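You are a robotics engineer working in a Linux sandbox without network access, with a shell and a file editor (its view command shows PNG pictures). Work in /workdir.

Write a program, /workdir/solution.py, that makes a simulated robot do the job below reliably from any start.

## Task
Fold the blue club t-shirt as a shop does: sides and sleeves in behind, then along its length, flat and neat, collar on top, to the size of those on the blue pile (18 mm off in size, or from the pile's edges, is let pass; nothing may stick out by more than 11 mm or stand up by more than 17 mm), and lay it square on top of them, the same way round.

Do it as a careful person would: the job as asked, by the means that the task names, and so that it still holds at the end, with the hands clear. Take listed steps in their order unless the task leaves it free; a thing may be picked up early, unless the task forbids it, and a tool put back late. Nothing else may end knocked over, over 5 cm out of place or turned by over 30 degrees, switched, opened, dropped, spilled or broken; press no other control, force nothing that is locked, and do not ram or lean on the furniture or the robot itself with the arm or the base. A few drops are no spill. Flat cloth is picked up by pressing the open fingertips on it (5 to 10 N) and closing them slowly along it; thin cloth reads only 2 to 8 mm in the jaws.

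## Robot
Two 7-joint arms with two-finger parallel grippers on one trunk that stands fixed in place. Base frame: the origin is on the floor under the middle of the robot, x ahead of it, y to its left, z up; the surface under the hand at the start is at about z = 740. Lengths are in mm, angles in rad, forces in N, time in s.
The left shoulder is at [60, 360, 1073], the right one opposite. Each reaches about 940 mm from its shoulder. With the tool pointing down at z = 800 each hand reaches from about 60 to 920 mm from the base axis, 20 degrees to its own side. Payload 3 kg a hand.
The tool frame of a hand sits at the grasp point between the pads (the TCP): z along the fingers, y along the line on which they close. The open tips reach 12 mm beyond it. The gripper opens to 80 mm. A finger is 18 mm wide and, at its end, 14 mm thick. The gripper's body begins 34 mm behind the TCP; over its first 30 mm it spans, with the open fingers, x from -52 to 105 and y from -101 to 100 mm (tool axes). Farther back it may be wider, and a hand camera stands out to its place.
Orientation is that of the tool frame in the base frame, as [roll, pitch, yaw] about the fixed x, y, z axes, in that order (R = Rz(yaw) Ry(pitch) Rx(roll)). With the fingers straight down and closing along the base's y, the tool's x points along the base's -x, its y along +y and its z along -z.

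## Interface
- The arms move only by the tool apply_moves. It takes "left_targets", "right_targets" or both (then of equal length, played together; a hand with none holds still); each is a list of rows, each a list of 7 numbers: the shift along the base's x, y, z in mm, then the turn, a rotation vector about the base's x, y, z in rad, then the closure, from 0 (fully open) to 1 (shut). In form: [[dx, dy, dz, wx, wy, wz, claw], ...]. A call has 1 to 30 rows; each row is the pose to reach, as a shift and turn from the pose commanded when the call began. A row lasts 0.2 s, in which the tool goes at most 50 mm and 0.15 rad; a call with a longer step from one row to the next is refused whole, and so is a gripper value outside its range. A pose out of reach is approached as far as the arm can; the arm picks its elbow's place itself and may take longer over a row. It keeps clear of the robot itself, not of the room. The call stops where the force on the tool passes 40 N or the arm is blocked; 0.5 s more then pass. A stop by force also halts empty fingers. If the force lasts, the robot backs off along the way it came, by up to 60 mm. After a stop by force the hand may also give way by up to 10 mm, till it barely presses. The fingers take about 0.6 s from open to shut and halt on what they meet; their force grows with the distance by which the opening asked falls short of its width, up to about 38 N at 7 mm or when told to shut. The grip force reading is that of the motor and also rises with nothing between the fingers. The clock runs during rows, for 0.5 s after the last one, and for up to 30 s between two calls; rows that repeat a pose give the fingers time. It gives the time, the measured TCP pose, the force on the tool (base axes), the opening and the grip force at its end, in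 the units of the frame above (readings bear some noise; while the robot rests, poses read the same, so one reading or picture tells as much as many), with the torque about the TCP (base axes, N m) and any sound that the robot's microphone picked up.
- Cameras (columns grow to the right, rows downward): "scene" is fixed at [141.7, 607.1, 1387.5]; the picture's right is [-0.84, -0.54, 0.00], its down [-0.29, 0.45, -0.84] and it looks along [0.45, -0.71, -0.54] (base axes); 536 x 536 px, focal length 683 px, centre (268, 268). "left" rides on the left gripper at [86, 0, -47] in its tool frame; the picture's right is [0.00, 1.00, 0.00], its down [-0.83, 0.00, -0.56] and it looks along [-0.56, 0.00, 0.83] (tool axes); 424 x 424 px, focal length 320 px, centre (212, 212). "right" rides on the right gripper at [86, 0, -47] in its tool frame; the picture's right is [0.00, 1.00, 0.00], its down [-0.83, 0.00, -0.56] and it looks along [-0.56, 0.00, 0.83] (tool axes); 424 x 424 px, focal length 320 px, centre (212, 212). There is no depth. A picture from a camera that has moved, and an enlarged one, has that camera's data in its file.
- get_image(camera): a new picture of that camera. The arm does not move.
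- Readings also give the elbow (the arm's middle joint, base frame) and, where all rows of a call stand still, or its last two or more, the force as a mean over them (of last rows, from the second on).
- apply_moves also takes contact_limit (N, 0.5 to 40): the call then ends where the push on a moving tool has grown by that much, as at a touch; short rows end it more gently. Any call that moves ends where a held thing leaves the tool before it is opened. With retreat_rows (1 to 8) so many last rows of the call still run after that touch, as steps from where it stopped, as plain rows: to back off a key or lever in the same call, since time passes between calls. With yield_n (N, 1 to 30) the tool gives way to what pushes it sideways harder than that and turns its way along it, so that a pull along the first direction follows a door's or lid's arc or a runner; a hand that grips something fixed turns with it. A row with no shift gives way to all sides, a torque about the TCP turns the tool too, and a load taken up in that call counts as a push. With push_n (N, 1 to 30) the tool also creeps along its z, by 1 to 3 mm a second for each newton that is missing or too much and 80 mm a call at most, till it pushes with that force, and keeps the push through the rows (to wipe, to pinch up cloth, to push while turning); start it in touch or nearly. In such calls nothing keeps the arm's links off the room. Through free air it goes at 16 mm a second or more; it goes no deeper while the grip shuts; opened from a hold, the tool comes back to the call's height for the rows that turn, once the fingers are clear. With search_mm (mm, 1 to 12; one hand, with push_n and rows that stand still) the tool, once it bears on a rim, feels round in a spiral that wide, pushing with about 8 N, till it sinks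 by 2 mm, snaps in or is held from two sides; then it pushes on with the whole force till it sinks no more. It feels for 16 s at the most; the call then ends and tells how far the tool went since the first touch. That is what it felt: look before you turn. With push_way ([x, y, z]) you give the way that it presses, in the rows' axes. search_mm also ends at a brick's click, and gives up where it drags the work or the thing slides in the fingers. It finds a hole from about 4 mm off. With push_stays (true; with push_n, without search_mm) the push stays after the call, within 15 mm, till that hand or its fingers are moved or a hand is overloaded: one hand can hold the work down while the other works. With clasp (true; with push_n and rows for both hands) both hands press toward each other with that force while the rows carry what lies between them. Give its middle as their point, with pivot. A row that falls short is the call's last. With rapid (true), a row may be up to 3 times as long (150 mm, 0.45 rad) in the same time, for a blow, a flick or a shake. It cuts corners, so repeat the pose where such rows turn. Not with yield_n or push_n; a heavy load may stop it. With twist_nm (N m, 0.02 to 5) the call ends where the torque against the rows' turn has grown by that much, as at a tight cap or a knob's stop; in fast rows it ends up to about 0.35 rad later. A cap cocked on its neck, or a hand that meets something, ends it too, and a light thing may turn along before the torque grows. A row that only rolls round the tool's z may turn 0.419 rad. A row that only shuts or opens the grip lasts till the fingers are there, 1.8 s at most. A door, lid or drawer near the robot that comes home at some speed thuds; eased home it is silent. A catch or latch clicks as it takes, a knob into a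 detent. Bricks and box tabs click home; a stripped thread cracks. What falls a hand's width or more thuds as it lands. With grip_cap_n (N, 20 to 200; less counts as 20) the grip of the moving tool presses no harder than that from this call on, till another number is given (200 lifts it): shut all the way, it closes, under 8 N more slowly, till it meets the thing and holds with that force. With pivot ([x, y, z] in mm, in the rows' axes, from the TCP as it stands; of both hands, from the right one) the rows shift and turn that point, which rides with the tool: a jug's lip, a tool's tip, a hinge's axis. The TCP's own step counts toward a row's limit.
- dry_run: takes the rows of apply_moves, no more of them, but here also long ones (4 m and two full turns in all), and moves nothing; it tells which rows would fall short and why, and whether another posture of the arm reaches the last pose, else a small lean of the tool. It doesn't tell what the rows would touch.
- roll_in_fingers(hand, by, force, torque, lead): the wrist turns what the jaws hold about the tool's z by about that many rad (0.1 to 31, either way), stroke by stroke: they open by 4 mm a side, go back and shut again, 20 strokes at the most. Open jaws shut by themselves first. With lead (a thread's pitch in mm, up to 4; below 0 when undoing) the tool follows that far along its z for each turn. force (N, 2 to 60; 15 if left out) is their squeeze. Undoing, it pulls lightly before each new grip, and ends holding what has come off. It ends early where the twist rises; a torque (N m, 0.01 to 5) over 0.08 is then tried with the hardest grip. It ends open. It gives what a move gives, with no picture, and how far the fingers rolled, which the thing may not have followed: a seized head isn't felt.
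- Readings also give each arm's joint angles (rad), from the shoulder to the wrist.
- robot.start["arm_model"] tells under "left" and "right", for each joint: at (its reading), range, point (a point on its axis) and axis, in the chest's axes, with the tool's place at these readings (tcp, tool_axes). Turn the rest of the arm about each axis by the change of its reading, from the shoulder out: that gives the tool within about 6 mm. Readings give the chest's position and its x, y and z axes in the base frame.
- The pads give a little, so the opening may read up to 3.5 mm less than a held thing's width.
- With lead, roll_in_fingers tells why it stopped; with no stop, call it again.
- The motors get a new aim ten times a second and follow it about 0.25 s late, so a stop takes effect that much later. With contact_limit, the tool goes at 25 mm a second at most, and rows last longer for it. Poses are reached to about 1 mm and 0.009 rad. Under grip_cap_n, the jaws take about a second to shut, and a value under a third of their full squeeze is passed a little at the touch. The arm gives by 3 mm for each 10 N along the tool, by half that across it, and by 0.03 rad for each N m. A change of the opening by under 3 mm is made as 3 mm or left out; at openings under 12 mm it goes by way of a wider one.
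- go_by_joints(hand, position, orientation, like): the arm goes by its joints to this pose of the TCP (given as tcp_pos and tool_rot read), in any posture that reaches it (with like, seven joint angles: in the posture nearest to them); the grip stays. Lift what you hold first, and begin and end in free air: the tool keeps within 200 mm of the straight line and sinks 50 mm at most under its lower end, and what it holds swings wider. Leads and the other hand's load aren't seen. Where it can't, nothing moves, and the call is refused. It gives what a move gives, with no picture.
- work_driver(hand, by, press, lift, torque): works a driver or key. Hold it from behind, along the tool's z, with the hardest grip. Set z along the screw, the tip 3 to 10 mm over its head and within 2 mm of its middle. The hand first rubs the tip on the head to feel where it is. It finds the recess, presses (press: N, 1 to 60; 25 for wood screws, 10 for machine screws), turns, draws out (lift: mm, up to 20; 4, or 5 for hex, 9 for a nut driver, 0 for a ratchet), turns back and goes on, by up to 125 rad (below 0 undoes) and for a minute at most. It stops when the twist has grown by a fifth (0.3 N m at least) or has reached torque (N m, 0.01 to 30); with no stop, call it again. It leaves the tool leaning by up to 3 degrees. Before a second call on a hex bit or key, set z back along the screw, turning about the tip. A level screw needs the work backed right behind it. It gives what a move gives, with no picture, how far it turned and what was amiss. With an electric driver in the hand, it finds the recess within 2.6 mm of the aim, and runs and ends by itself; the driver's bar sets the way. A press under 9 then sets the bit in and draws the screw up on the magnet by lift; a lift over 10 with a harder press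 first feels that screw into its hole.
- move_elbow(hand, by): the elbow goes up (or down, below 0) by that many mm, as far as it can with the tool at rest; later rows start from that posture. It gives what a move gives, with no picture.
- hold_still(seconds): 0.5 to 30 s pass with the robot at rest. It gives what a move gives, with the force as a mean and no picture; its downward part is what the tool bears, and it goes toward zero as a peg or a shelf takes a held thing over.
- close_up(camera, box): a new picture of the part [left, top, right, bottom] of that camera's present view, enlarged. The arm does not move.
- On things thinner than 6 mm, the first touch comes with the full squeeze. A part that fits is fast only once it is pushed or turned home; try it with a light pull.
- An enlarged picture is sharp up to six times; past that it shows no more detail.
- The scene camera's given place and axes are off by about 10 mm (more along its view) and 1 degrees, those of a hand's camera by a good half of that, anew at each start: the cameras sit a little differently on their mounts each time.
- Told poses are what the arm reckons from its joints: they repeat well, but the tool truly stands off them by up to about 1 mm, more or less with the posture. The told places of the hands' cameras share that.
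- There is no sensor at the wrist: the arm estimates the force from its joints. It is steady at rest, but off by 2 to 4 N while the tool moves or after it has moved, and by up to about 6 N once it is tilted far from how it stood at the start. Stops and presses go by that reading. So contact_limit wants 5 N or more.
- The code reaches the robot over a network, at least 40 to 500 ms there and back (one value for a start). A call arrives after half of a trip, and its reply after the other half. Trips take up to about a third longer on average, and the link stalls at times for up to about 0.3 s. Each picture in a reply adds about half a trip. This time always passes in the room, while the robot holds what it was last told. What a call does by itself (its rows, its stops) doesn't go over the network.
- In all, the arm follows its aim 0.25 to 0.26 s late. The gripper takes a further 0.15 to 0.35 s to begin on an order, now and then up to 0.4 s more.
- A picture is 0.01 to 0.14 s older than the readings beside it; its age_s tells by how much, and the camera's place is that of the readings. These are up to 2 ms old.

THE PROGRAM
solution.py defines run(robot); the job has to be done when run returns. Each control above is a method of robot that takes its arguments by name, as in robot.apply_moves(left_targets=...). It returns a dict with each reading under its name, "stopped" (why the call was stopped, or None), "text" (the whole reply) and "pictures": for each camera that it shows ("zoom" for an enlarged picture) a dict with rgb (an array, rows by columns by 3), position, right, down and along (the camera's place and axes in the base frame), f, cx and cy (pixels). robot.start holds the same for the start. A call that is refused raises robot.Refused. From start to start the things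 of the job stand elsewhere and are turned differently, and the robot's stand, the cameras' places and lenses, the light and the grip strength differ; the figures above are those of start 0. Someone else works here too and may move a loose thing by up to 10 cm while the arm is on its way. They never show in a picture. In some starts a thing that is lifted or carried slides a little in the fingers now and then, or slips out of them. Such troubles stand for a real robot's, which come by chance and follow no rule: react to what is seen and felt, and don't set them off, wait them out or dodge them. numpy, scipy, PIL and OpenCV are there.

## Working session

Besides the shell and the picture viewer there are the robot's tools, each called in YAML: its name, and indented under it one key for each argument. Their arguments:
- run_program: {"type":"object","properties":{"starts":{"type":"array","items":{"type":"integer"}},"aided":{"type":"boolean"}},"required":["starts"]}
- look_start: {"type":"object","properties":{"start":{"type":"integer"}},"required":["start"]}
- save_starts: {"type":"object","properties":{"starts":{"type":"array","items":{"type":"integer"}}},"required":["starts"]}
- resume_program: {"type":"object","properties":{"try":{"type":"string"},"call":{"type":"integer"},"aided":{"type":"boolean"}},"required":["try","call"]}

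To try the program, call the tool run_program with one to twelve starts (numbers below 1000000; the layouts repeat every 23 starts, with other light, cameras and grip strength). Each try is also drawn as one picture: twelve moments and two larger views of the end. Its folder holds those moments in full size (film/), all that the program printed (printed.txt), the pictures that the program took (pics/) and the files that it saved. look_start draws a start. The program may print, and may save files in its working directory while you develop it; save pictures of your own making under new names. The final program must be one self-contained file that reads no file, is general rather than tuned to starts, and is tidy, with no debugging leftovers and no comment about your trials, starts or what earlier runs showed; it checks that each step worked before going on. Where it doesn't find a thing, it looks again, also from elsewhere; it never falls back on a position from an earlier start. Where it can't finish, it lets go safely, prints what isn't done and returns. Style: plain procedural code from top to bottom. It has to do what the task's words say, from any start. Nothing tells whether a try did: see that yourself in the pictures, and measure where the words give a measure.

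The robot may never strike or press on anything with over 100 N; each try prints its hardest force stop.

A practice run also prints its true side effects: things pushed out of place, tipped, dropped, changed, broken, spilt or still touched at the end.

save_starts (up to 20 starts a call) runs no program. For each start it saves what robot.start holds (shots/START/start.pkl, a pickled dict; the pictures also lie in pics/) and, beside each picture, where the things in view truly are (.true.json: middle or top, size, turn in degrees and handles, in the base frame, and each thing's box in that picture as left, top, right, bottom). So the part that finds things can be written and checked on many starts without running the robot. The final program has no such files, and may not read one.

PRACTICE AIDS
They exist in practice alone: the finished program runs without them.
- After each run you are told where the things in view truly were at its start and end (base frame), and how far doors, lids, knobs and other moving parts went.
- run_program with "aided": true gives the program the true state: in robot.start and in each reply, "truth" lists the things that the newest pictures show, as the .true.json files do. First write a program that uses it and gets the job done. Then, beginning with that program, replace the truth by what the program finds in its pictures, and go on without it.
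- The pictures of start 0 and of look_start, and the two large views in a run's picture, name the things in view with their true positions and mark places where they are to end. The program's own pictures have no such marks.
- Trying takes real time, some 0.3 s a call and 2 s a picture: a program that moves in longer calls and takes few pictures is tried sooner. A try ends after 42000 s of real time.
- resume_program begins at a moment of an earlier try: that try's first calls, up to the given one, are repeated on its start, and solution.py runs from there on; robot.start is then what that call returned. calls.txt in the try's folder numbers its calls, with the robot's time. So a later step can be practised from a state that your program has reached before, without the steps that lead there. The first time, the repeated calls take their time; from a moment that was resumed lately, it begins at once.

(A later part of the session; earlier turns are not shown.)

run_program:
  starts: [0,1,2,3,5,6,7,10,14,15,18,19]
  aided: true

```text
start 0: the program ran to its end; ended at 265 s after 98 calls; force stops 0; side effects: none; picture: runs/020_start0/film.png
truly, at the start (base frame, mm): blue club t-shirt middle [577.0, 90.0, 742.0], its own corners (two of the hem, then the upper outer ends) [[311.0, 263.0, 742.0], [324.0, -102.0, 743.0], [713.0, -180.0, 743.0], [694.0, 368.0, 743.0]], the middle of its top edge [801.0, 97.0, 742.0], 100% lying open; folded blue t-shirt middle [580.0, -407.0, 771.0], turned -84.0 degrees; folded blue t-shirt middle [592.0, -398.0, 750.0], turned -87.0 degrees
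truly, at the end (base frame, mm): blue club t-shirt middle [581.0, 285.0, 746.0], its own corners (two of the hem, then the upper outer ends) [[328.0, 279.0, 742.0], [341.0, 186.0, 745.0], [714.0, 113.0, 748.0], [695.0, 360.0, 741.0]], the middle of its top edge [797.0, 377.0, 756.0], 54% lying open; address label middle [530.0, -650.0, 815.0], turned -90.0 degrees; folded blue t-shirt middle [585.0, -409.0, 771.0], turned -84.0 degrees; label feeder middle [556.0, -650.0, 777.0], turned -90.0 degrees; folded blue t-shirt middle [598.0, -408.0, 750.0], turned -84.0 degrees; green wheel box middle [408.0, -655.0, 760.0], turned -90.0 degrees; red motor box middle [308.0, -612.0, 764.0], turned -90.0 degrees
truly, parts that move: brown carton left wall turns from 90 (shut) to 0 (open) degrees: 2 at the start, 2 to 2 on the way, 2 at the end; brown carton left top flap turns from 90 (shut) to 0 (open) degrees: 0 at the start, 0 to 0 on the way, 0 at the end; brown carton left bottom flap turns from 90 (shut) to 0 (open) degrees: 0 at the start, 0 to 0 on the way, 0 at the end; brown carton front top flap turns from 90 (shut) to 0 (open) degrees: 0 at the start, 0 to 0 on the way, 0 at the end; brown carton front bottom flap turns from 90 (shut) to 0 (open) degrees: 0 at the start, 0 to 0 on the way, 0 at the end

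start 1: the program ran to its end; ended at 278 s after 105 calls; force stops 0; side effects: none; picture: runs/020_start1/film.png
truly, at the start (base frame, mm): blue club t-shirt middle [507.0, -2.0, 742.0], its own corners (two of the hem, then the upper outer ends) [[257.0, 192.0, 742.0], [239.0, -172.0, 743.0], [620.0, -283.0, 743.0], [647.0, 265.0, 743.0]], the middle of its top edge [731.0, -13.0, 742.0], 100% lying open; folded blue t-shirt middle [717.0, -397.0, 771.0], turned -65.0 degrees; folded blue t-shirt middle [725.0, -388.0, 750.0], turned -68.0 degrees
truly, at the end (base frame, mm): blue club t-shirt middle [502.0, 288.0, 746.0], its own corners (two of the hem, then the upper outer ends) [[241.0, 233.0, 742.0], [242.0, 224.0, 750.0], [619.0, 114.0, 742.0], [643.0, 296.0, 741.0]], the middle of its top edge [729.0, 363.0, 758.0], 52% lying open; folded blue t-shirt middle [719.0, -396.0, 771.0], turned -66.0 degrees; folded blue t-shirt middle [730.0, -397.0, 750.0], turned -66.0 degrees; address label middle [530.0, -650.0, 815.0], turned -90.0 degrees; label feeder middle [556.0, -650.0, 777.0], turned -90.0 degrees
truly, parts that move: brown carton left wall turns from 90 (shut) to 0 (open) degrees: 2 at the start, 2 to 2 on the way, 2 at the end; brown carton left top flap turns from 90 (shut) to 0 (open) degrees: 0 at the start, 0 to 0 on the way, 0 at the end; brown carton left bottom flap turns from 90 (shut) to 0 (open) degrees: 0 at the start, 0 to 0 on the way, 0 at the end; brown carton front top flap turns from 90 (shut) to 0 (open) degrees: 0 at the start, 0 to 0 on the way, 0 at the end

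start 2: the program ran to its end; ended at 310 s after 101 calls; force stops 0; side effects: none; picture: runs/020_start2/film.png
truly, at the start (base frame, mm): blue club t-shirt middle [510.0, 39.0, 742.0], its own corners (two of the hem, then the upper outer ends) [[241.0, 208.0, 742.0], [260.0, -157.0, 743.0], [651.0, -229.0, 743.0], [623.0, 319.0, 743.0]], the middle of its top edge [734.0, 50.0, 742.0], 100% lying open; folded blue t-shirt middle [714.0, -428.0, 771.0], turned -90.0 degrees; folded blue t-shirt middle [723.0, -425.0, 750.0], turned -93.0 degrees
truly, at the end (base frame, mm): blue club t-shirt middle [510.0, 291.0, 746.0], its own corners (two of the hem, then the upper outer ends) [[256.0, 237.0, 742.0], [257.0, 206.0, 742.0], [644.0, 126.0, 742.0], [621.0, 332.0, 741.0]], the middle of its top edge [730.0, 392.0, 757.0], 53% lying open; folded blue t-shirt middle [716.0, -430.0, 771.0], turned -88.0 degrees; folded blue t-shirt middle [730.0, -435.0, 750.0], turned -90.0 degrees; address label middle [530.0, -700.0, 815.0], turned -90.0 degrees; label feeder middle [556.0, -700.0, 777.0], turned -90.0 degrees

start 3: the program ran to its end; ended at 328 s after 100 calls; force stops 0; side effects: none; picture: runs/020_start3/film.png
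truly, at the start (base frame, mm): blue club t-shirt middle [531.0, -52.0, 742.0], its own corners (two of the hem, then the upper outer ends) [[247.0, 91.0, 742.0], [301.0, -270.0, 743.0], [697.0, -305.0, 743.0], [616.0, 238.0, 743.0]], the middle of its top edge [753.0, -19.0, 742.0], 100% lying open; folded blue t-shirt middle [555.0, -565.0, 771.0], turned -75.0 degrees; folded blue t-shirt middle [565.0, -552.0, 750.0], turned -78.0 degrees
truly, at the end (base frame, mm): blue club t-shirt middle [533.0, 275.0, 746.0], its own corners (two of the hem, then the upper outer ends) [[284.0, 170.0, 742.0], [292.0, 169.0, 754.0], [682.0, 131.0, 742.0], [603.0, 335.0, 741.0]], the middle of its top edge [748.0, 392.0, 746.0], 51% lying open; address label middle [530.0, -800.0, 815.0], turned -90.0 degrees; folded blue t-shirt middle [556.0, -567.0, 771.0], turned -75.0 degrees; label feeder middle [556.0, -800.0, 777.0], turned -90.0 degrees; folded blue t-shirt middle [570.0, -563.0, 750.0], turned -75.0 degrees; green wheel box middle [408.0, -805.0, 760.0], turned -90.0 degrees; red motor box middle [308.0, -762.0, 764.0], turned -90.0 degrees
truly, parts that move: brown carton left top flap turns from 90 (shut) to 0 (open) degrees: 0 at the start, 0 to 0 on the way, 0 at the end; brown carton left wall turns from 90 (shut) to 0 (open) degrees: 2 at the start, 2 to 2 on the way, 2 at the end; brown carton front top flap turns from 90 (shut) to 0 (open) degrees: 0 at the start, 0 to 0 on the way, 0 at the end; brown carton left bottom flap turns from 90 (shut) to 0 (open) degrees: 0 at the start, 0 to 0 on the way, 0 at the end; brown carton front bottom flap turns from 90 (shut) to 0 (open) degrees: 0 at the start, 0 to 0 on the way, 0 at the end

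start 5: the program ran to its end; ended at 241 s after 102 calls; force stops 0; side effects: none; picture: runs/020_start5/film.png
truly, at the start (base frame, mm): blue club t-shirt middle [584.0, 133.0, 742.0], its own corners (two of the hem, then the upper outer ends) [[277.0, 211.0, 742.0], [407.0, -130.0, 743.0], [801.0, -78.0, 743.0], [605.0, 435.0, 743.0]], the middle of its top edge [794.0, 213.0, 742.0], 100% lying open; folded blue t-shirt middle [655.0, -333.0, 771.0], turned -93.0 degrees; folded blue t-shirt middle [664.0, -333.0, 750.0], turned -96.0 degrees
truly, at the end (base frame, mm): blue club t-shirt middle [592.0, 256.0, 746.0], its own corners (two of the hem, then the upper outer ends) [[333.0, 219.0, 742.0], [392.0, 64.0, 742.0], [787.0, 114.0, 742.0], [607.0, 450.0, 741.0]], the middle of its top edge [785.0, 392.0, 754.0], 59% lying open; folded blue t-shirt middle [658.0, -335.0, 771.0], turned -91.0 degrees; address label middle [530.0, -600.0, 815.0], turned -90.0 degrees; folded blue t-shirt middle [669.0, -343.0, 750.0], turned -92.0 degrees; label feeder middle [556.0, -600.0, 777.0], turned -90.0 degrees
truly, parts that move: brown carton left top flap turns from 90 (shut) to 0 (open) degrees: 0 at the start, 0 to 0 on the way, 0 at the end

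start 6: the program ran to its end; ended at 332 s after 103 calls; force stops 0; side effects: none; picture: runs/020_start6/film.png
truly, at the start (base frame, mm): blue club t-shirt middle [513.0, -98.0, 742.0], its own corners (two of the hem, then the upper outer ends) [[258.0, 91.0, 742.0], [249.0, -274.0, 743.0], [633.0, -376.0, 743.0], [647.0, 173.0, 743.0]], the middle of its top edge [737.0, -104.0, 742.0], 100% lying open; folded blue t-shirt middle [545.0, -524.0, 771.0], turned -82.0 degrees; folded blue t-shirt middle [557.0, -513.0, 750.0], turned -84.0 degrees
truly, at the end (base frame, mm): blue club t-shirt middle [509.0, 288.0, 746.0], its own corners (two of the hem, then the upper outer ends) [[250.0, 229.0, 742.0], [248.0, 220.0, 750.0], [631.0, 117.0, 742.0], [646.0, 287.0, 741.0]], the middle of its top edge [736.0, 374.0, 759.0], 53% lying open; address label middle [530.0, -750.0, 815.0], turned -90.0 degrees; folded blue t-shirt middle [548.0, -524.0, 771.0], turned -82.0 degrees; label feeder middle [556.0, -750.0, 777.0], turned -90.0 degrees; folded blue t-shirt middle [562.0, -521.0, 750.0], turned -82.0 degrees; green wheel box middle [408.0, -755.0, 760.0], turned -90.0 degrees; red motor box middle [308.0, -712.0, 764.0], turned -90.0 degrees
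truly, parts that move: brown carton left top flap turns from 90 (shut) to 0 (open) degrees: 0 at the start, 0 to 0 on the way, 0 at the end; brown carton left wall turns from 90 (shut) to 0 (open) degrees: 2 at the start, 2 to 2 on the way, 2 at the end; brown carton front top flap turns from 90 (shut) to 0 (open) degrees: 0 at the start, 0 to 0 on the way, 0 at the end; brown carton left bottom flap turns from 90 (shut) to 0 (open) degrees: 0 at the start, 0 to 0 on the way, 0 at the end; brown carton front bottom flap turns from 90 (shut) to 0 (open) degrees: 0 at the start, 0 to 0 on the way, 0 at the end

start 7: the program ran to its end; ended at 300 s after 100 calls; force stops 0; side effects: none; picture: runs/020_start7/film.png
truly, at the start (base frame, mm): blue club t-shirt middle [547.0, 45.0, 742.0], its own corners (two of the hem, then the upper outer ends) [[332.0, 279.0, 742.0], [254.0, -78.0, 743.0], [612.0, -250.0, 743.0], [729.0, 286.0, 743.0]], the middle of its top edge [766.0, -2.0, 742.0], 100% lying open; folded blue t-shirt middle [603.0, -425.0, 771.0], turned -98.0 degrees; folded blue t-shirt middle [613.0, -429.0, 750.0], turned -100.0 degrees
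truly, at the end (base frame, mm): blue club t-shirt middle [596.0, 164.0, 747.0], its own corners (two of the hem, then the upper outer ends) [[338.0, 256.0, 742.0], [402.0, -51.0, 742.0], [791.0, 32.0, 742.0], [734.0, 317.0, 741.0]], the middle of its top edge [759.0, 289.0, 765.0], 64% lying open; folded blue t-shirt middle [607.0, -429.0, 771.0], turned -96.0 degrees; address label middle [530.0, -700.0, 815.0], turned -90.0 degrees; folded blue t-shirt middle [616.0, -441.0, 750.0], turned -97.0 degrees; label feeder middle [556.0, -700.0, 777.0], turned -90.0 degrees; green wheel box middle [408.0, -705.0, 760.0], turned -90.0 degrees

start 10: the program ran to its end; ended at 278 s after 103 calls; force stops 0; side effects: none; picture: runs/020_start10/film.png
truly, at the start (base frame, mm): blue club t-shirt middle [556.0, -2.0, 742.0], its own corners (two of the hem, then the upper outer ends) [[290.0, 170.0, 742.0], [303.0, -194.0, 743.0], [693.0, -272.0, 743.0], [673.0, 276.0, 743.0]], the middle of its top edge [780.0, 6.0, 742.0], 100% lying open; folded blue t-shirt middle [550.0, -425.0, 771.0], turned -99.0 degrees; folded blue t-shirt middle [559.0, -430.0, 750.0], turned -102.0 degrees
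truly, at the end (base frame, mm): blue club t-shirt middle [555.0, 292.0, 746.0], its own corners (two of the hem, then the upper outer ends) [[298.0, 220.0, 742.0], [301.0, 208.0, 748.0], [687.0, 127.0, 742.0], [675.0, 313.0, 741.0]], the middle of its top edge [776.0, 393.0, 757.0], 52% lying open; address label middle [580.0, -700.0, 815.0], turned -90.0 degrees; folded blue t-shirt middle [552.0, -428.0, 771.0], turned -99.0 degrees; folded blue t-shirt middle [561.0, -442.0, 750.0], turned -100.0 degrees; label feeder middle [606.0, -700.0, 777.0], turned -90.0 degrees; green wheel box middle [458.0, -705.0, 760.0], turned -90.0 degrees; red motor box middle [358.0, -662.0, 764.0], turned -90.0 degrees

start 14: the program ran to its end; ended at 306 s after 103 calls; force stops 0; side effects: none; picture: runs/020_start14/film.png
truly, at the start (base frame, mm): blue club t-shirt middle [552.0, -4.0, 742.0], its own corners (two of the hem, then the upper outer ends) [[283.0, 164.0, 742.0], [303.0, -201.0, 743.0], [694.0, -271.0, 743.0], [664.0, 277.0, 743.0]], the middle of its top edge [776.0, 8.0, 742.0], 100% lying open; folded blue t-shirt middle [679.0, -449.0, 771.0], turned -101.0 degrees; folded blue t-shirt middle [689.0, -453.0, 750.0], turned -103.0 degrees
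truly, at the end (base frame, mm): blue club t-shirt middle [552.0, 289.0, 746.0], its own corners (two of the hem, then the upper outer ends) [[297.0, 209.0, 742.0], [301.0, 197.0, 749.0], [689.0, 127.0, 742.0], [658.0, 327.0, 741.0]], the middle of its top edge [769.0, 398.0, 751.0], 53% lying open; folded blue t-shirt middle [683.0, -451.0, 771.0], turned -98.0 degrees; address label middle [530.0, -700.0, 815.0], turned -90.0 degrees; folded blue t-shirt middle [697.0, -465.0, 750.0], turned -100.0 degrees; label feeder middle [556.0, -700.0, 777.0], turned -90.0 degrees

start 15: the program ran to its end; ended at 340 s after 104 calls; force stops 0; side effects: none; picture: runs/020_start15/film.png
truly, at the start (base frame, mm): blue club t-shirt middle [544.0, -20.0, 742.0], its own corners (two of the hem, then the upper outer ends) [[264.0, 131.0, 742.0], [308.0, -232.0, 743.0], [703.0, -277.0, 743.0], [637.0, 268.0, 743.0]], the middle of its top edge [766.0, 7.0, 742.0], 100% lying open; folded blue t-shirt middle [676.0, -491.0, 771.0], turned -97.0 degrees
truly, at the end (base frame, mm): blue club t-shirt middle [547.0, 281.0, 746.0], its own corners (two of the hem, then the upper outer ends) [[294.0, 211.0, 742.0], [304.0, 178.0, 742.0], [694.0, 127.0, 742.0], [640.0, 332.0, 741.0]], the middle of its top edge [758.0, 395.0, 747.0], 52% lying open; folded blue t-shirt middle [674.0, -492.0, 771.0], turned -95.0 degrees; folded blue t-shirt middle [689.0, -505.0, 750.0], turned -97.0 degrees; address label middle [530.0, -750.0, 815.0], turned -90.0 degrees; label feeder middle [556.0, -750.0, 777.0], turned -90.0 degrees

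start 18: the program ran to its end; ended at 309 s after 100 calls; force stops 0; side effects: none; picture: runs/020_start18/film.png
truly, at the start (base frame, mm): blue club t-shirt middle [539.0, -72.0, 742.0], its own corners (two of the hem, then the upper outer ends) [[253.0, 65.0, 742.0], [313.0, -295.0, 743.0], [709.0, -322.0, 743.0], [619.0, 219.0, 743.0]], the middle of its top edge [760.0, -35.0, 742.0], 100% lying open; folded blue t-shirt middle [564.0, -547.0, 771.0], turned -102.0 degrees; folded blue t-shirt middle [573.0, -550.0, 750.0], turned -104.0 degrees; address label middle [530.0, -800.0, 815.0], turned -90.0 degrees
truly, at the end (base frame, mm): blue club t-shirt middle [546.0, 267.0, 746.0], its own corners (two of the hem, then the upper outer ends) [[302.0, 172.0, 742.0], [305.0, 154.0, 747.0], [695.0, 121.0, 742.0], [619.0, 328.0, 741.0]], the middle of its top edge [744.0, 394.0, 746.0], 51% lying open; address label middle [530.0, -800.0, 815.0], turned -90.0 degrees; folded blue t-shirt middle [571.0, -549.0, 771.0], turned -101.0 degrees; folded blue t-shirt middle [580.0, -564.0, 750.0], turned -102.0 degrees; label feeder middle [556.0, -800.0, 777.0], turned -90.0 degrees; green wheel box middle [408.0, -805.0, 760.0], turned -90.0 degrees; red motor box middle [308.0, -762.0, 764.0], turned -90.0 degrees
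truly, parts that move: brown carton left top flap turns from 90 (shut) to 0 (open) degrees: 0 at the start, 0 to 0 on the way, 0 at the end; brown carton left wall turns from 90 (shut) to 0 (open) degrees: 2 at the start, 2 to 2 on the way, 2 at the end; brown carton front top flap turns from 90 (shut) to 0 (open) degrees: 0 at the start, 0 to 0 on the way, 0 at the end; brown carton left bottom flap turns from 90 (shut) to 0 (open) degrees: 0 at the start, 0 to 0 on the way, 0 at the end; brown carton front bottom flap turns from 90 (shut) to 0 (open) degrees: 0 at the start, 0 to 0 on the way, 0 at the end

start 19: the program ran to its end; ended at 213 s after 89 calls; force stops 0; side effects: none; picture: runs/020_start19/film.png
truly, at the start (base frame, mm): blue club t-shirt middle [532.0, 142.0, 742.0], its own corners (two of the hem, then the upper outer ends) [[273.0, 326.0, 742.0], [271.0, -39.0, 743.0], [657.0, -133.0, 743.0], [661.0, 416.0, 743.0]], the middle of its top edge [756.0, 141.0, 742.0], 100% lying open; folded blue t-shirt middle [593.0, -384.0, 771.0], turned -86.0 degrees; folded blue t-shirt middle [604.0, -377.0, 750.0], turned -89.0 degrees
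truly, at the end (base frame, mm): blue club t-shirt middle [533.0, 310.0, 746.0], its own corners (two of the hem, then the upper outer ends) [[282.0, 345.0, 742.0], [279.0, 217.0, 742.0], [663.0, 137.0, 742.0], [657.0, 403.0, 741.0]], the middle of its top edge [751.0, 392.0, 747.0], 51% lying open; address label middle [531.0, -600.0, 815.0], turned -90.0 degrees; folded blue t-shirt middle [595.0, -371.0, 771.0], turned -86.0 degrees; folded blue t-shirt middle [607.0, -374.0, 750.0], turned -87.0 degrees; label feeder middle [557.0, -600.0, 777.0], turned -90.0 degrees; green wheel box middle [408.0, -605.0, 760.0], turned -90.0 degrees
truly, parts that move: brown carton left top flap turns from 90 (shut) to 0 (open) degrees: 0 at the start, 0 to 0 on the way, 0 at the end; brown carton front top flap turns from 90 (shut) to 0 (open) degrees: 0 at the start, 0 to 0 on the way, 0 at the end; brown carton left wall turns from 90 (shut) to 0 (open) degrees: 2 at the start, 2 to 2 on the way, 2 at the end
```

```bash
cd /workdir/runs; grep -h -E "^ERR" 020_*/log.txt | sort -k2,3 -s | awk '{printf "%s; ", $0; if (NR%3==0) print ""}' | sed 's/ERR //g; s/  */ /g'; echo; grep -E "STOP|!!" 020_*/log.txt | cut -c1-250; echo; grep -E "PUSH|down|ERR" 020_start19/log.txt | cut -c1-200; grep -h "   down" 020_start6/log.txt
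```

```text
A back [ 1.9 -3. ] -0.2 turn 2.3; A back [ 0.8 -1. ] 0.3 turn 1.6; A back [ 2.5 -3.9] 1.1 turn -3.1; 
A back [ 9. -3.5] 4.0 turn -28.9; A back [ 4.4 -3.6] 1.9 turn -21.3; A back [-0.5 -3. ] 2.2 turn -11.2; 
A back [-0.8 -1.3] 1.0 turn 0.6; A back [ 4.7 -1.8] 1.6 turn -21.1; A back [ 1.6 -1.3] 0.0 turn 1.4; 
A back [ 3.2 -3.4] 1.2 turn -14.1; A back [ 2.1 -1.5] -0.2 turn 1.7; A back [-1.8 -4. ] 1.2 turn -8.7; 
A out [ 2.4 -1.3] -1.7 turn 0.0; A out [ 3.9 -1.3] -1.6 turn 0.0; A out [ 1. -0.6] -0.9 turn 4.0; 
A out [1.1 1.3] -1.1 turn 30.0; A out [2.1 0.3] -2.0 turn 22.0; A out [0.1 0.6] -0.8 turn 12.0; 
A out [ 0.5 -1.2] -0.6 turn 0.0; A out [0.6 2.4] -1.7 turn 22.0; A out [ 3.2 -3.7] -1.4 turn 0.0; 
A out [1.8 0.6] -1.5 turn 14.0; A out [ 3.1 -2.1] -1.6 turn 0.0; A out [2.4 0.8] -1.2 turn 8.0; 
B back [ 2.6 -3.7] -0.1 turn 1.9; B back [ 0.4 -2. ] -0.2 turn 1.1; B back [ 4. -2.8] 1.4 turn -0.9; 
B back [ 5.6 -2.1] 2.3 turn -25.9; B back [ 3.6 -2.3] 1.6 turn -21.2; B back [ 4.4 -1.8] 1.4 turn -7.7; 
B back [ 3.1 -2.3] 1.5 turn -17.8; B back [ 2. -3.6] 0.2 turn 1.0; B back [ 3.3 -4.3] 1.4 turn -13.9; 
B back [-0. -2.6] 0.0 turn 0.9; B back [ 2.6 -3.7] 1.5 turn -7.0; B out [ 7.6 -1.4] -1.9 turn 0.0; 
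B out [ 9.9 -2.5] -1.4 turn 0.0; B out [ 7.3 -0.2] -0.2 turn 0.0; B out [6.3 1.1] -0.1 turn 22.0; 
B out [4.7 0.3] -0.7 turn 20.0; B out [11.5 -1.1] -0.5 turn 6.0; B out [ 11.5 -245.7] -0.6 turn 0.0; 
B out [6.4 1. ] -1.7 turn 18.0; B out [11.2 -2.9] -1.0 turn 0.0; B out [ 5.9 -0.2] -1.4 turn 14.0; 
B out [ 9.5 -2.3] -0.9 turn 0.0; B out [ 8. -1.4] -0.2 turn 6.0; C back [ 0.7 -4.2] -0.3 turn 1.6; 
C back [ 0.9 -1.6] -0.1 turn 0.6; C back [ 2.3 -3. ] 0.5 turn -1.2; C back [ 6.3 -2.5] 2.4 turn -23.3; 
C back [ 0.5 -2.1] 1.3 turn -18.3; C back [ 4. -2.4] 1.1 turn -6.9; C back [ 1.4 -2.1] 0.9 turn -0.6; 
C back [ 4.2 -3.1] 1.6 turn -16.3; C back [ 1.6 -2.2] 0.3 turn 0.8; C back [ 3.5 -2.8] 1.4 turn -11.9; 
C back [ 2.7 -2.4] 0.3 turn 0.7; C back [ 2.9 -3.5] 0.7 turn -5.5; C out [11.6 -1.7] -1.5 turn 0.0; 
C out [10.6 -2.4] -0.5 turn 0.0; C out [ 9.9 -1.4] -0.2 turn 0.0; C out [7.7 0.5] -1.0 turn 22.0; 
C out [ 7.9 -0.4] -1.3 turn 18.0; C out [12.6 -1.1] -0.5 turn 6.0; C out [ 9.1 -1.4] 0.2 turn 0.0; 
C out [ 7.6 -0.2] -1.7 turn 18.0; C out [13.3 -3. ] -1.0 turn 0.0; C out [ 7.2 -1.1] -1.5 turn 12.0; 
C out [11.5 -2.5] -0.7 turn 0.0; C out [11.6 -2. ] -0.0 turn 4.0; D back [ 2.4 -2.8] -0.6 turn 2.0; 
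D back [ 1.4 -0.9] -0.2 turn 1.1; D back [ 2.2 -3.4] 0.5 turn -3.4; D back [ 7.9 -2. ] 2.7 turn -29.5; 
D back [ 3.5 -2.5] 1.3 turn -22.3; D back [ 5.9 -1.3] 0.7 turn -11.7; D back [ 3.1 -2.8] 0.8 turn -20.0; 
D back [ 4.5 -0.9] -0.0 turn 0.7; D back [ 1.8 -3.8] 1.6 turn -14.1; D back [ 1. -1.9] -0.1 turn 1.2; 
D back [ 0.8 -4.6] 1.8 turn -10.5; D out [ 5.8 -1.5] -1.8 turn 0.0; D out [ 6.4 -2.8] -0.9 turn 0.0; 
D out [ 5.9 -0.6] -1.1 turn 4.0; D out [4.7 0.9] -0.9 turn 28.0; D out [4.4 0.3] -1.7 turn 24.0; 
D out [ 6.2 -0.8] -1.4 turn 12.0; D out [ 1.8 -244.8] -1.0 turn 0.0; D out [5.1 1.3] -1.6 turn 20.0; 
D out [ 7.3 -3.1] -0.9 turn 0.0; D out [4.3 0.3] -1.9 turn 16.0; D out [ 7.5 -2.5] -1.4 turn 0.0; 
D out [ 4.1 -0.3] -1.5 turn 12.0; 
020_start0/log.txt:   !! None ['left hand out of reach, approached as far as the arm can: row 4 (row 4: the arm would meet the other arm; short by 13.0 mm and 0.0 rad)'] [[769.0, 370.0, 879.0, -178.0, 0.0, 0.0], [333.0, 353.0, 880.0, 2.0, 0.0, -0.0]]
020_start1/log.txt:   !! None ["right hand out of reach, approached as far as the arm can: row 14 (row 14: the arm would meet the robot's body; short by 10.0 mm and 0.0 rad)"] [[712.0, 345.0, 770.0, -183.0, 0.0, -0.0], [264.0, 371.0, 770.0, -3.0, 0.0
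020_start1/log.txt:   !! joints refused left [ 420.  560. 1060.  -90.    0.    0.] it found no way there; nothing moved
020_start10/log.txt:   !! joints refused left [ 420.  560. 1060.  -90.    0.    0.] it found no way there; nothing moved
020_start14/log.txt:   !! joints refused left [ 420.  560. 1060.  -90.    0.    0.] it found no way there; nothing moved
020_start15/log.txt:   !! joints refused left [ 420.  560. 1060.  -90.    0.    0.] it found no way there; nothing moved
020_start19/log.txt:   !! joints refused left [ 420.  560. 1060.  -90.    0.    0.] it found no way there; nothing moved
020_start19/log.txt:   !! stopped in row 6 (right hand): the force on the tool changed by as much as was asked; the commanded pose now lies on the row's line, as far along as the tool got [] [[568.0, -245.0, 757.0, -89.0, 0.0, -7.0]]
020_start19/log.txt:PUSH B out STOP went 7.3 of 259.0 z 762.9 F [0.2, 0.6, 1.5]
020_start19/log.txt:   !! stopped in row 6 (right hand): the force on the tool changed by as much as was asked; the commanded pose now lies on the row's line, as far along as the tool got [] [[581.0, -245.0, 757.0, -89.0, 0.0, -7.0]]
020_start19/log.txt:PUSH D out STOP went 7.0 of 258.5 z 763.5 F [-0.6, 0.5, 1.1]
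020_start2/log.txt:   !! None ['left hand out of reach, approached as far as the arm can: row 4 (row 4: the arm would meet the other arm; short by 25.0 mm and 0.0 rad)'] [[707.0, 370.0, 879.0, -177.0, 0.0, 0.0], [274.0, 348.0, 881.0, 3.0, -0.0, -0.0]
020_start2/log.txt:   !! joints refused left [ 420.  560. 1060.  -90.    0.    0.] it found no way there; nothing moved
020_start6/log.txt:   !! joints refused left [ 420.  560. 1060.  -90.    0.    0.] it found no way there; nothing moved

   down 0.8 [-0.5, -0.4, 0.4]
PUSH A out ok went 256.4 of 256.2 z 757.1 F [1.1, -0.9, 0.5]
ERR A out [ 0.5 -1.2] -0.6 turn 0.0
   down -0.2 [-0.9, 0.6, 0.2]
PUSH A back ok went 254.4 of 254.9 z 756.2 F [-0.8, 1.6, -0.1]
ERR A back [-0.8 -1.3] 1.0 turn 0.6
   down 0.1 [1.3, -0.8, 3.4]
PUSH B out STOP went 7.3 of 259.0 z 762.9 F [0.2, 0.6, 1.5]
ERR B out [  11.5 -245.7] -0.6 turn 0.0
   down 0.2 [0.1, -1.0, 0.7]
PUSH C out ok went 246.9 of 246.7 z 756.9 F [1.0, -0.6, 1.6]
ERR C out [ 9.1 -1.4] 0.2 turn 0.0
   down -0.3 [-1.2, 0.6, 1.8]
PUSH C back ok went 258.3 of 256.6 z 756.1 F [-1.3, 0.7, 0.6]
ERR C back [ 1.4 -2.1] 0.9 turn -0.6
   down 0.4 [0.2, 0.0, 1.9]
PUSH D out STOP went 7.0 of 258.5 z 763.5 F [-0.6, 0.5, 1.1]
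ERR D out [   1.8 -244.8] -1.0 turn 0.0
   down -0.6 [-2.8, 0.6, 1.3]
   down -0.1 [-1.4, -0.7, 0.7]
   down -0.1 [-2.1, 1.2, 2.3]
   down -0.7 [-2.3, 0.4, 1.5]
   down 0.3 [-2.3, 0.7, 0.5]
   down -0.1 [-2.0, 0.5, 1.9]
   down -0.1 [-1.5, 0.8, 0.6]
   down 0.0 [-1.3, 0.1, 1.1]
```

```bash
cd /workdir/runs; for d in 018_*; do echo -n "$d firm=$(head -1 $d/log.txt | grep -o "'firm': [0-9]*" | cut -d' ' -f2) lopen=$(head -1 $d/log.txt | grep -o "'lopen': [0-9]*" | cut -d' ' -f2): "; grep -E "^\[(pinched|fixed|top|laid|hang)" $d/log.txt | python3 -c "
import sys,re
for l in sys.stdin:
    print(l[1:4], '|'.join(re.findall(r'w(\S+)',l)), end='  ')
print()"; done; grep -h calibrate 018_*/log.txt | tr -s ' ' | cut -c1-80 | head -24; cat ../dev/hmap.py | head -70
```

```text
018_start300 firm=18 lopen=44: pin 4.2/13.6|3.5/37.7  fix 4.2/13.7|3.5/38.1  fix 3.2/37.6|3.5/38.0  top 3.2/37.5|3.5/37.9  lai 3.2/37.8|3.5/38.0  pin 3.5/35.3|3.5/37.6  top 3.5/34.8|3.5/37.9  lai 3.5/34.8|3.5/38.2  pin 5.9/31.7|5.8/31.7  han   lai 5.4/30.9|5.3/30.1  
018_start301 firm=18 lopen=44: pin 3.9/14.2|3.9/10.5  fix 3.9/14.4|3.9/10.0  fix 3.4/38.0|2.1/38.1  top 3.4/37.6|2.1/38.1  lai 3.4/38.1|2.1/38.2  pin 3.4/37.8|3.4/38.1  top 3.4/37.7|3.4/38.1  lai 3.4/38.5|3.4/37.3  pin 6.2/34.5|5.7/36.4  han   lai 5.7/33.4|5.5/35.4  
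018_start302 firm=5 lopen=54: pin 4.0/11.1|3.6/36.0  top 3.6/11.3|3.6/36.1  lai 3.6/10.6|3.6/36.0  pin 4.6/10.0|4.0/7.8  top 4.6/9.6|3.6/7.0  lai 4.6/10.1|3.6/7.6  pin 5.0/27.3|6.9/31.8  han   lai 4.6/27.3|6.9/31.1  
018_start303 firm=5 lopen=44: pin 3.4/37.5|4.3/9.6  top 3.2/37.2|4.2/10.3  lai 3.2/36.7|4.2/9.1  pin 4.6/9.9|4.6/11.2  top 4.6/9.8|4.6/10.9  lai 4.6/9.5|4.6/10.1  pin 4.2/36.9|6.9/23.0  pin 5.1/25.8|6.7/23.3  han   lai 4.8/25.2|6.2/21.7  
018_start304 firm=18 lopen=44: pin 3.5/25.5|4.7/7.3  fix 3.5/25.1|4.7/7.8  fix 3.5/24.8|4.7/7.2  top 3.5/25.4|4.3/7.5  lai 3.5/24.2|4.3/7.2  pin 3.9/25.3|3.1/3.6  fix 3.9/24.4|3.1/3.9  fix 3.9/25.1|3.1/3.4  top 3.9/25.2|2.7/2.9  lai 3.9/25.0|2.7/2.9  pin 3.1/25.5|6.6/3.8  fix 3.1/25.1|6.6/3.9  fix 3.1/25.5|6.6/3.4  pin 6.6/9.7|3.9/9.3  fix 6.6/9.6|3.9/9.4  fix 6.6/9.5|3.9/8.8  pin 8.6/20.0|5.1/5.6  fix 8.6/20.1|5.1/5.4  fix 8.6/19.8|5.1/5.5  han   lai 7.8/17.8|4.7/3.9  
018_start305 firm=18 lopen=44: pin 4.3/10.1|3.5/37.5  fix 4.3/9.8|3.5/37.3  fix 4.3/9.9|3.5/37.3  top 4.3/9.4|3.5/37.4  lai 4.3/9.5|3.5/36.5  pin 3.5/37.1|3.5/37.1  top 3.1/36.9|3.5/36.8  lai 3.5/37.2|3.5/37.5  pin 8.2/12.3|7.8/7.7  fix 8.2/12.2|7.8/7.4  fix 8.2/12.4|7.8/8.2  han   lai 7.4/10.3|7.4/5.2  
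018_start306 firm=5 lopen=54: pin 3.6/25.0|3.8/25.2  top 3.6/25.2|3.8/24.9  lai 3.6/25.4|3.8/25.1  pin 4.8/6.5|4.2/24.5  top 4.8/7.1|4.0/25.4  lai 4.8/7.4|4.0/24.9  pin 6.4/19.9|8.6/4.6  fix 6.4/20.2|8.6/4.9  fix 6.4/20.7|8.6/5.1  han   lai 6.2/19.9|7.8/3.3  
018_start307 firm=5 lopen=44: pin 4.4/9.5|3.4/40.3  top 4.2/9.2|3.4/39.3  lai 4.2/9.5|3.4/40.1  pin 4.6/11.2|4.4/13.5  top 4.6/11.7|4.4/13.3  lai 4.6/11.0|4.4/13.2  pin 6.6/32.5|7.7/4.5  fix 6.4/36.7|3.9/40.1  pin 6.1/34.0|5.7/37.2  han   lai 5.8/32.9|5.6/36.0  
018_start308 firm=5 lopen=54: pin 4.2/10.8|4.0/27.6  top 4.2/11.4|3.7/28.2  lai 4.2/10.3|3.7/28.6  pin 4.8/8.2|3.7/27.8  top 4.8/8.2|3.7/28.1  lai 4.8/8.4|3.7/28.1  pin 6.6/19.0|6.6/22.6  han   lai 6.4/18.8|6.2/21.0  
018_start309 firm=18 lopen=44: pin 4.5/10.1|4.5/10.5  fix 4.5/9.7|4.5/10.3  fix 4.5/10.2|4.5/10.8  top 4.2/9.4|4.5/11.3  lai 4.2/9.0|4.5/10.7  pin 3.5/32.9|4.2/12.3  fix 3.5/33.3|4.2/12.4  fix 3.5/32.9|4.2/12.6  top 3.5/33.1|4.0/11.5  lai 3.5/33.3|4.0/11.5  pin 8.2/14.2|7.8/16.0  fix 8.2/14.5|7.8/15.3  fix 8.2/14.2|7.8/15.8  han   lai   
018_start310 firm=5 lopen=54: pin 4.2/11.6|3.6/12.0  top 4.0/11.4|3.2/10.5  lai 4.0/11.1|3.2/10.3  pin 3.6/36.7|3.6/37.0  top 3.6/37.2|3.6/36.8  lai 3.6/36.7|3.6/37.3  pin 6.0/27.4|6.2/27.0  han   lai 5.6/26.6|6.0/25.3  
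018_start311 firm=5 lopen=44: pin 5.0/5.7|4.1/6.0  top 4.9/6.0|3.9/5.5  lai 4.9/6.1|3.8/5.2  pin 4.1/21.5|3.9/7.2  top 4.1/21.2|3.9/6.9  lai 4.1/20.8|3.9/6.4  pin 7.6/16.3|7.1/18.3  han   lai 6.9/14.3|6.4/16.0  
calibrate right [ 0.6 -0.6 -0. 0.2 0. 2. ]
calibrate left [ 0.4 -0.4 -0. -0.2 0.5 -0.6]
calibrate right [-0.1 1. 0. -0.3 -0.2 0.7]
calibrate left [ 1.1 0.3 -0. -0.3 0.1 0.1]
calibrate right [ 0.3 0.6 0. -1.2 0.3 -0.6]
calibrate left [ 0.3 -1.4 -0. 0.7 0.1 -0.7]
calibrate right [ 0.9 0.6 0. 0.2 -0.4 -0.6]
calibrate left [-0.8 0.2 -0. -0.1 -0.2 1. ]
calibrate right [ 0.5 0.1 0. -0.1 0.6 2.4]
calibrate left [-0.2 1. -0. -0. 0.1 1.8]
calibrate right [ 0.4 0.2 0. -0.5 -0.4 0.8]
calibrate left [-0.2 0.1 -0. 0.6 0. 1.2]
calibrate right [ 0.6 -0.1 -0. -0.2 -0. 0.6]
calibrate left [-0.6 0.1 -0. -0.2 0.3 0.1]
calibrate right [-0.3 -0.3 0. 0.1 -0.3 -0.6]
calibrate left [ 0.4 0. 0. -0.1 0.3 1.1]
calibrate right [ 0.1 0.6 0. -0.3 -0.8 -1. ]
calibrate left [-0.4 -0.9 -0. 0.8 0.4 2.5]
calibrate right [-0. 0. 0. -0.6 -0.7 0.2]
calibrate left [ 0.4 -0. -0. -0.6 0.9 -0.2]
calibrate right [ 0.9 -0.7 0. -0.2 -0.3 0.1]
calibrate left [ 0.6 0.2 -0. -0.1 -0.8 1.1]
calibrate right [-0.2 0.2 0. -0.5 0.1 0.7]
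calibrate left [-0.8 -0. -0. -0. -0.9 0.4]
import sys; sys.path.insert(0,'/workdir/dev')
from sheet import *
def hmap(paths,c,yaw,floor,half=(150,135),res=1.0):
    pics=[load(p) for p in paths]
    for p in pics:
        g=np.log(p['rgb'].astype('f4').mean(2)+5); b=cv2.GaussianBlur(g,(0,0),0.7)-cv2.GaussianBlur(g,(0,0),4)
        p['raw']=p['rgb']; p['rgb']=b
    zs=np.arange(-2,62,1.0); cost=[]
    for z in zs:
        vs=[topview(p,c,yaw,floor+z,half,res) for p in pics]
        vs=[v/np.sqrt(cv2.GaussianBlur(v*v,(0,0),3)+2e-5) for v in vs]
        cost.append(cv2.GaussianBlur(np.var(vs,axis=0).astype('f4'),(0,0),3.5))
    H=cv2.medianBlur(zs[np.argmin(cost,0)].astype('f4'),5)
    p=dict(pics[0],rgb=pics[0]['raw']); im=topview(p,c,yaw,floor+15,half,res)
    m=cv2.morphologyEx((im[...,2].astype(int)>im[...,0]).astype('u1'),cv2.MORPH_CLOSE,np.ones((3,3)))
    cs=cv2.findContours(m,0,1)[0]; m[:]=0; cv2.drawContours(m,[max(cs,key=cv2.contourArea)],-1,1,-1)
    m=cv2.erode(m,np.ones((7,7)))>0
    col=cv2.applyColorMap(np.uint8(np.clip(H/45*255,0,255)),cv2.COLORMAP_TURBO)[...,::-1].copy(); col[~m]=0
    return im,col,np.percentile(H[m],[10,50,75,90,97,99.5])
def grab(d,tag):
    import re
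    l=[x for x in open(d+'/log.txt') if x.startswith('   '+tag)][-1]
    n=[float(x) for x in re.findall(r'-?\d+\.?\d*',l)]
    return n[:2],n[2]
if __name__=='__main__':
    A=[];B=[]
    for d in runs(int(sys.argv[1])):
        f=files(d,sys.argv[2])[-5:]
        if not f: continue
        c,yaw=grab(d,sys.argv[3])
        im,col,q=hmap(f,c,yaw,float(sys.argv[4]))
        print(d[-8:],q); A.append((im,d.split('start')[-1])); B.append((col,''))
    n=min(6,len(A)); o=[]
    for i in range(0,len(A),n):
        pad=[(A[0][0]*0,'')]*(n-len(A[i:i+n])); o+=A[i:i+n]+pad+B[i:i+n]+pad
    tile(o,n)
```

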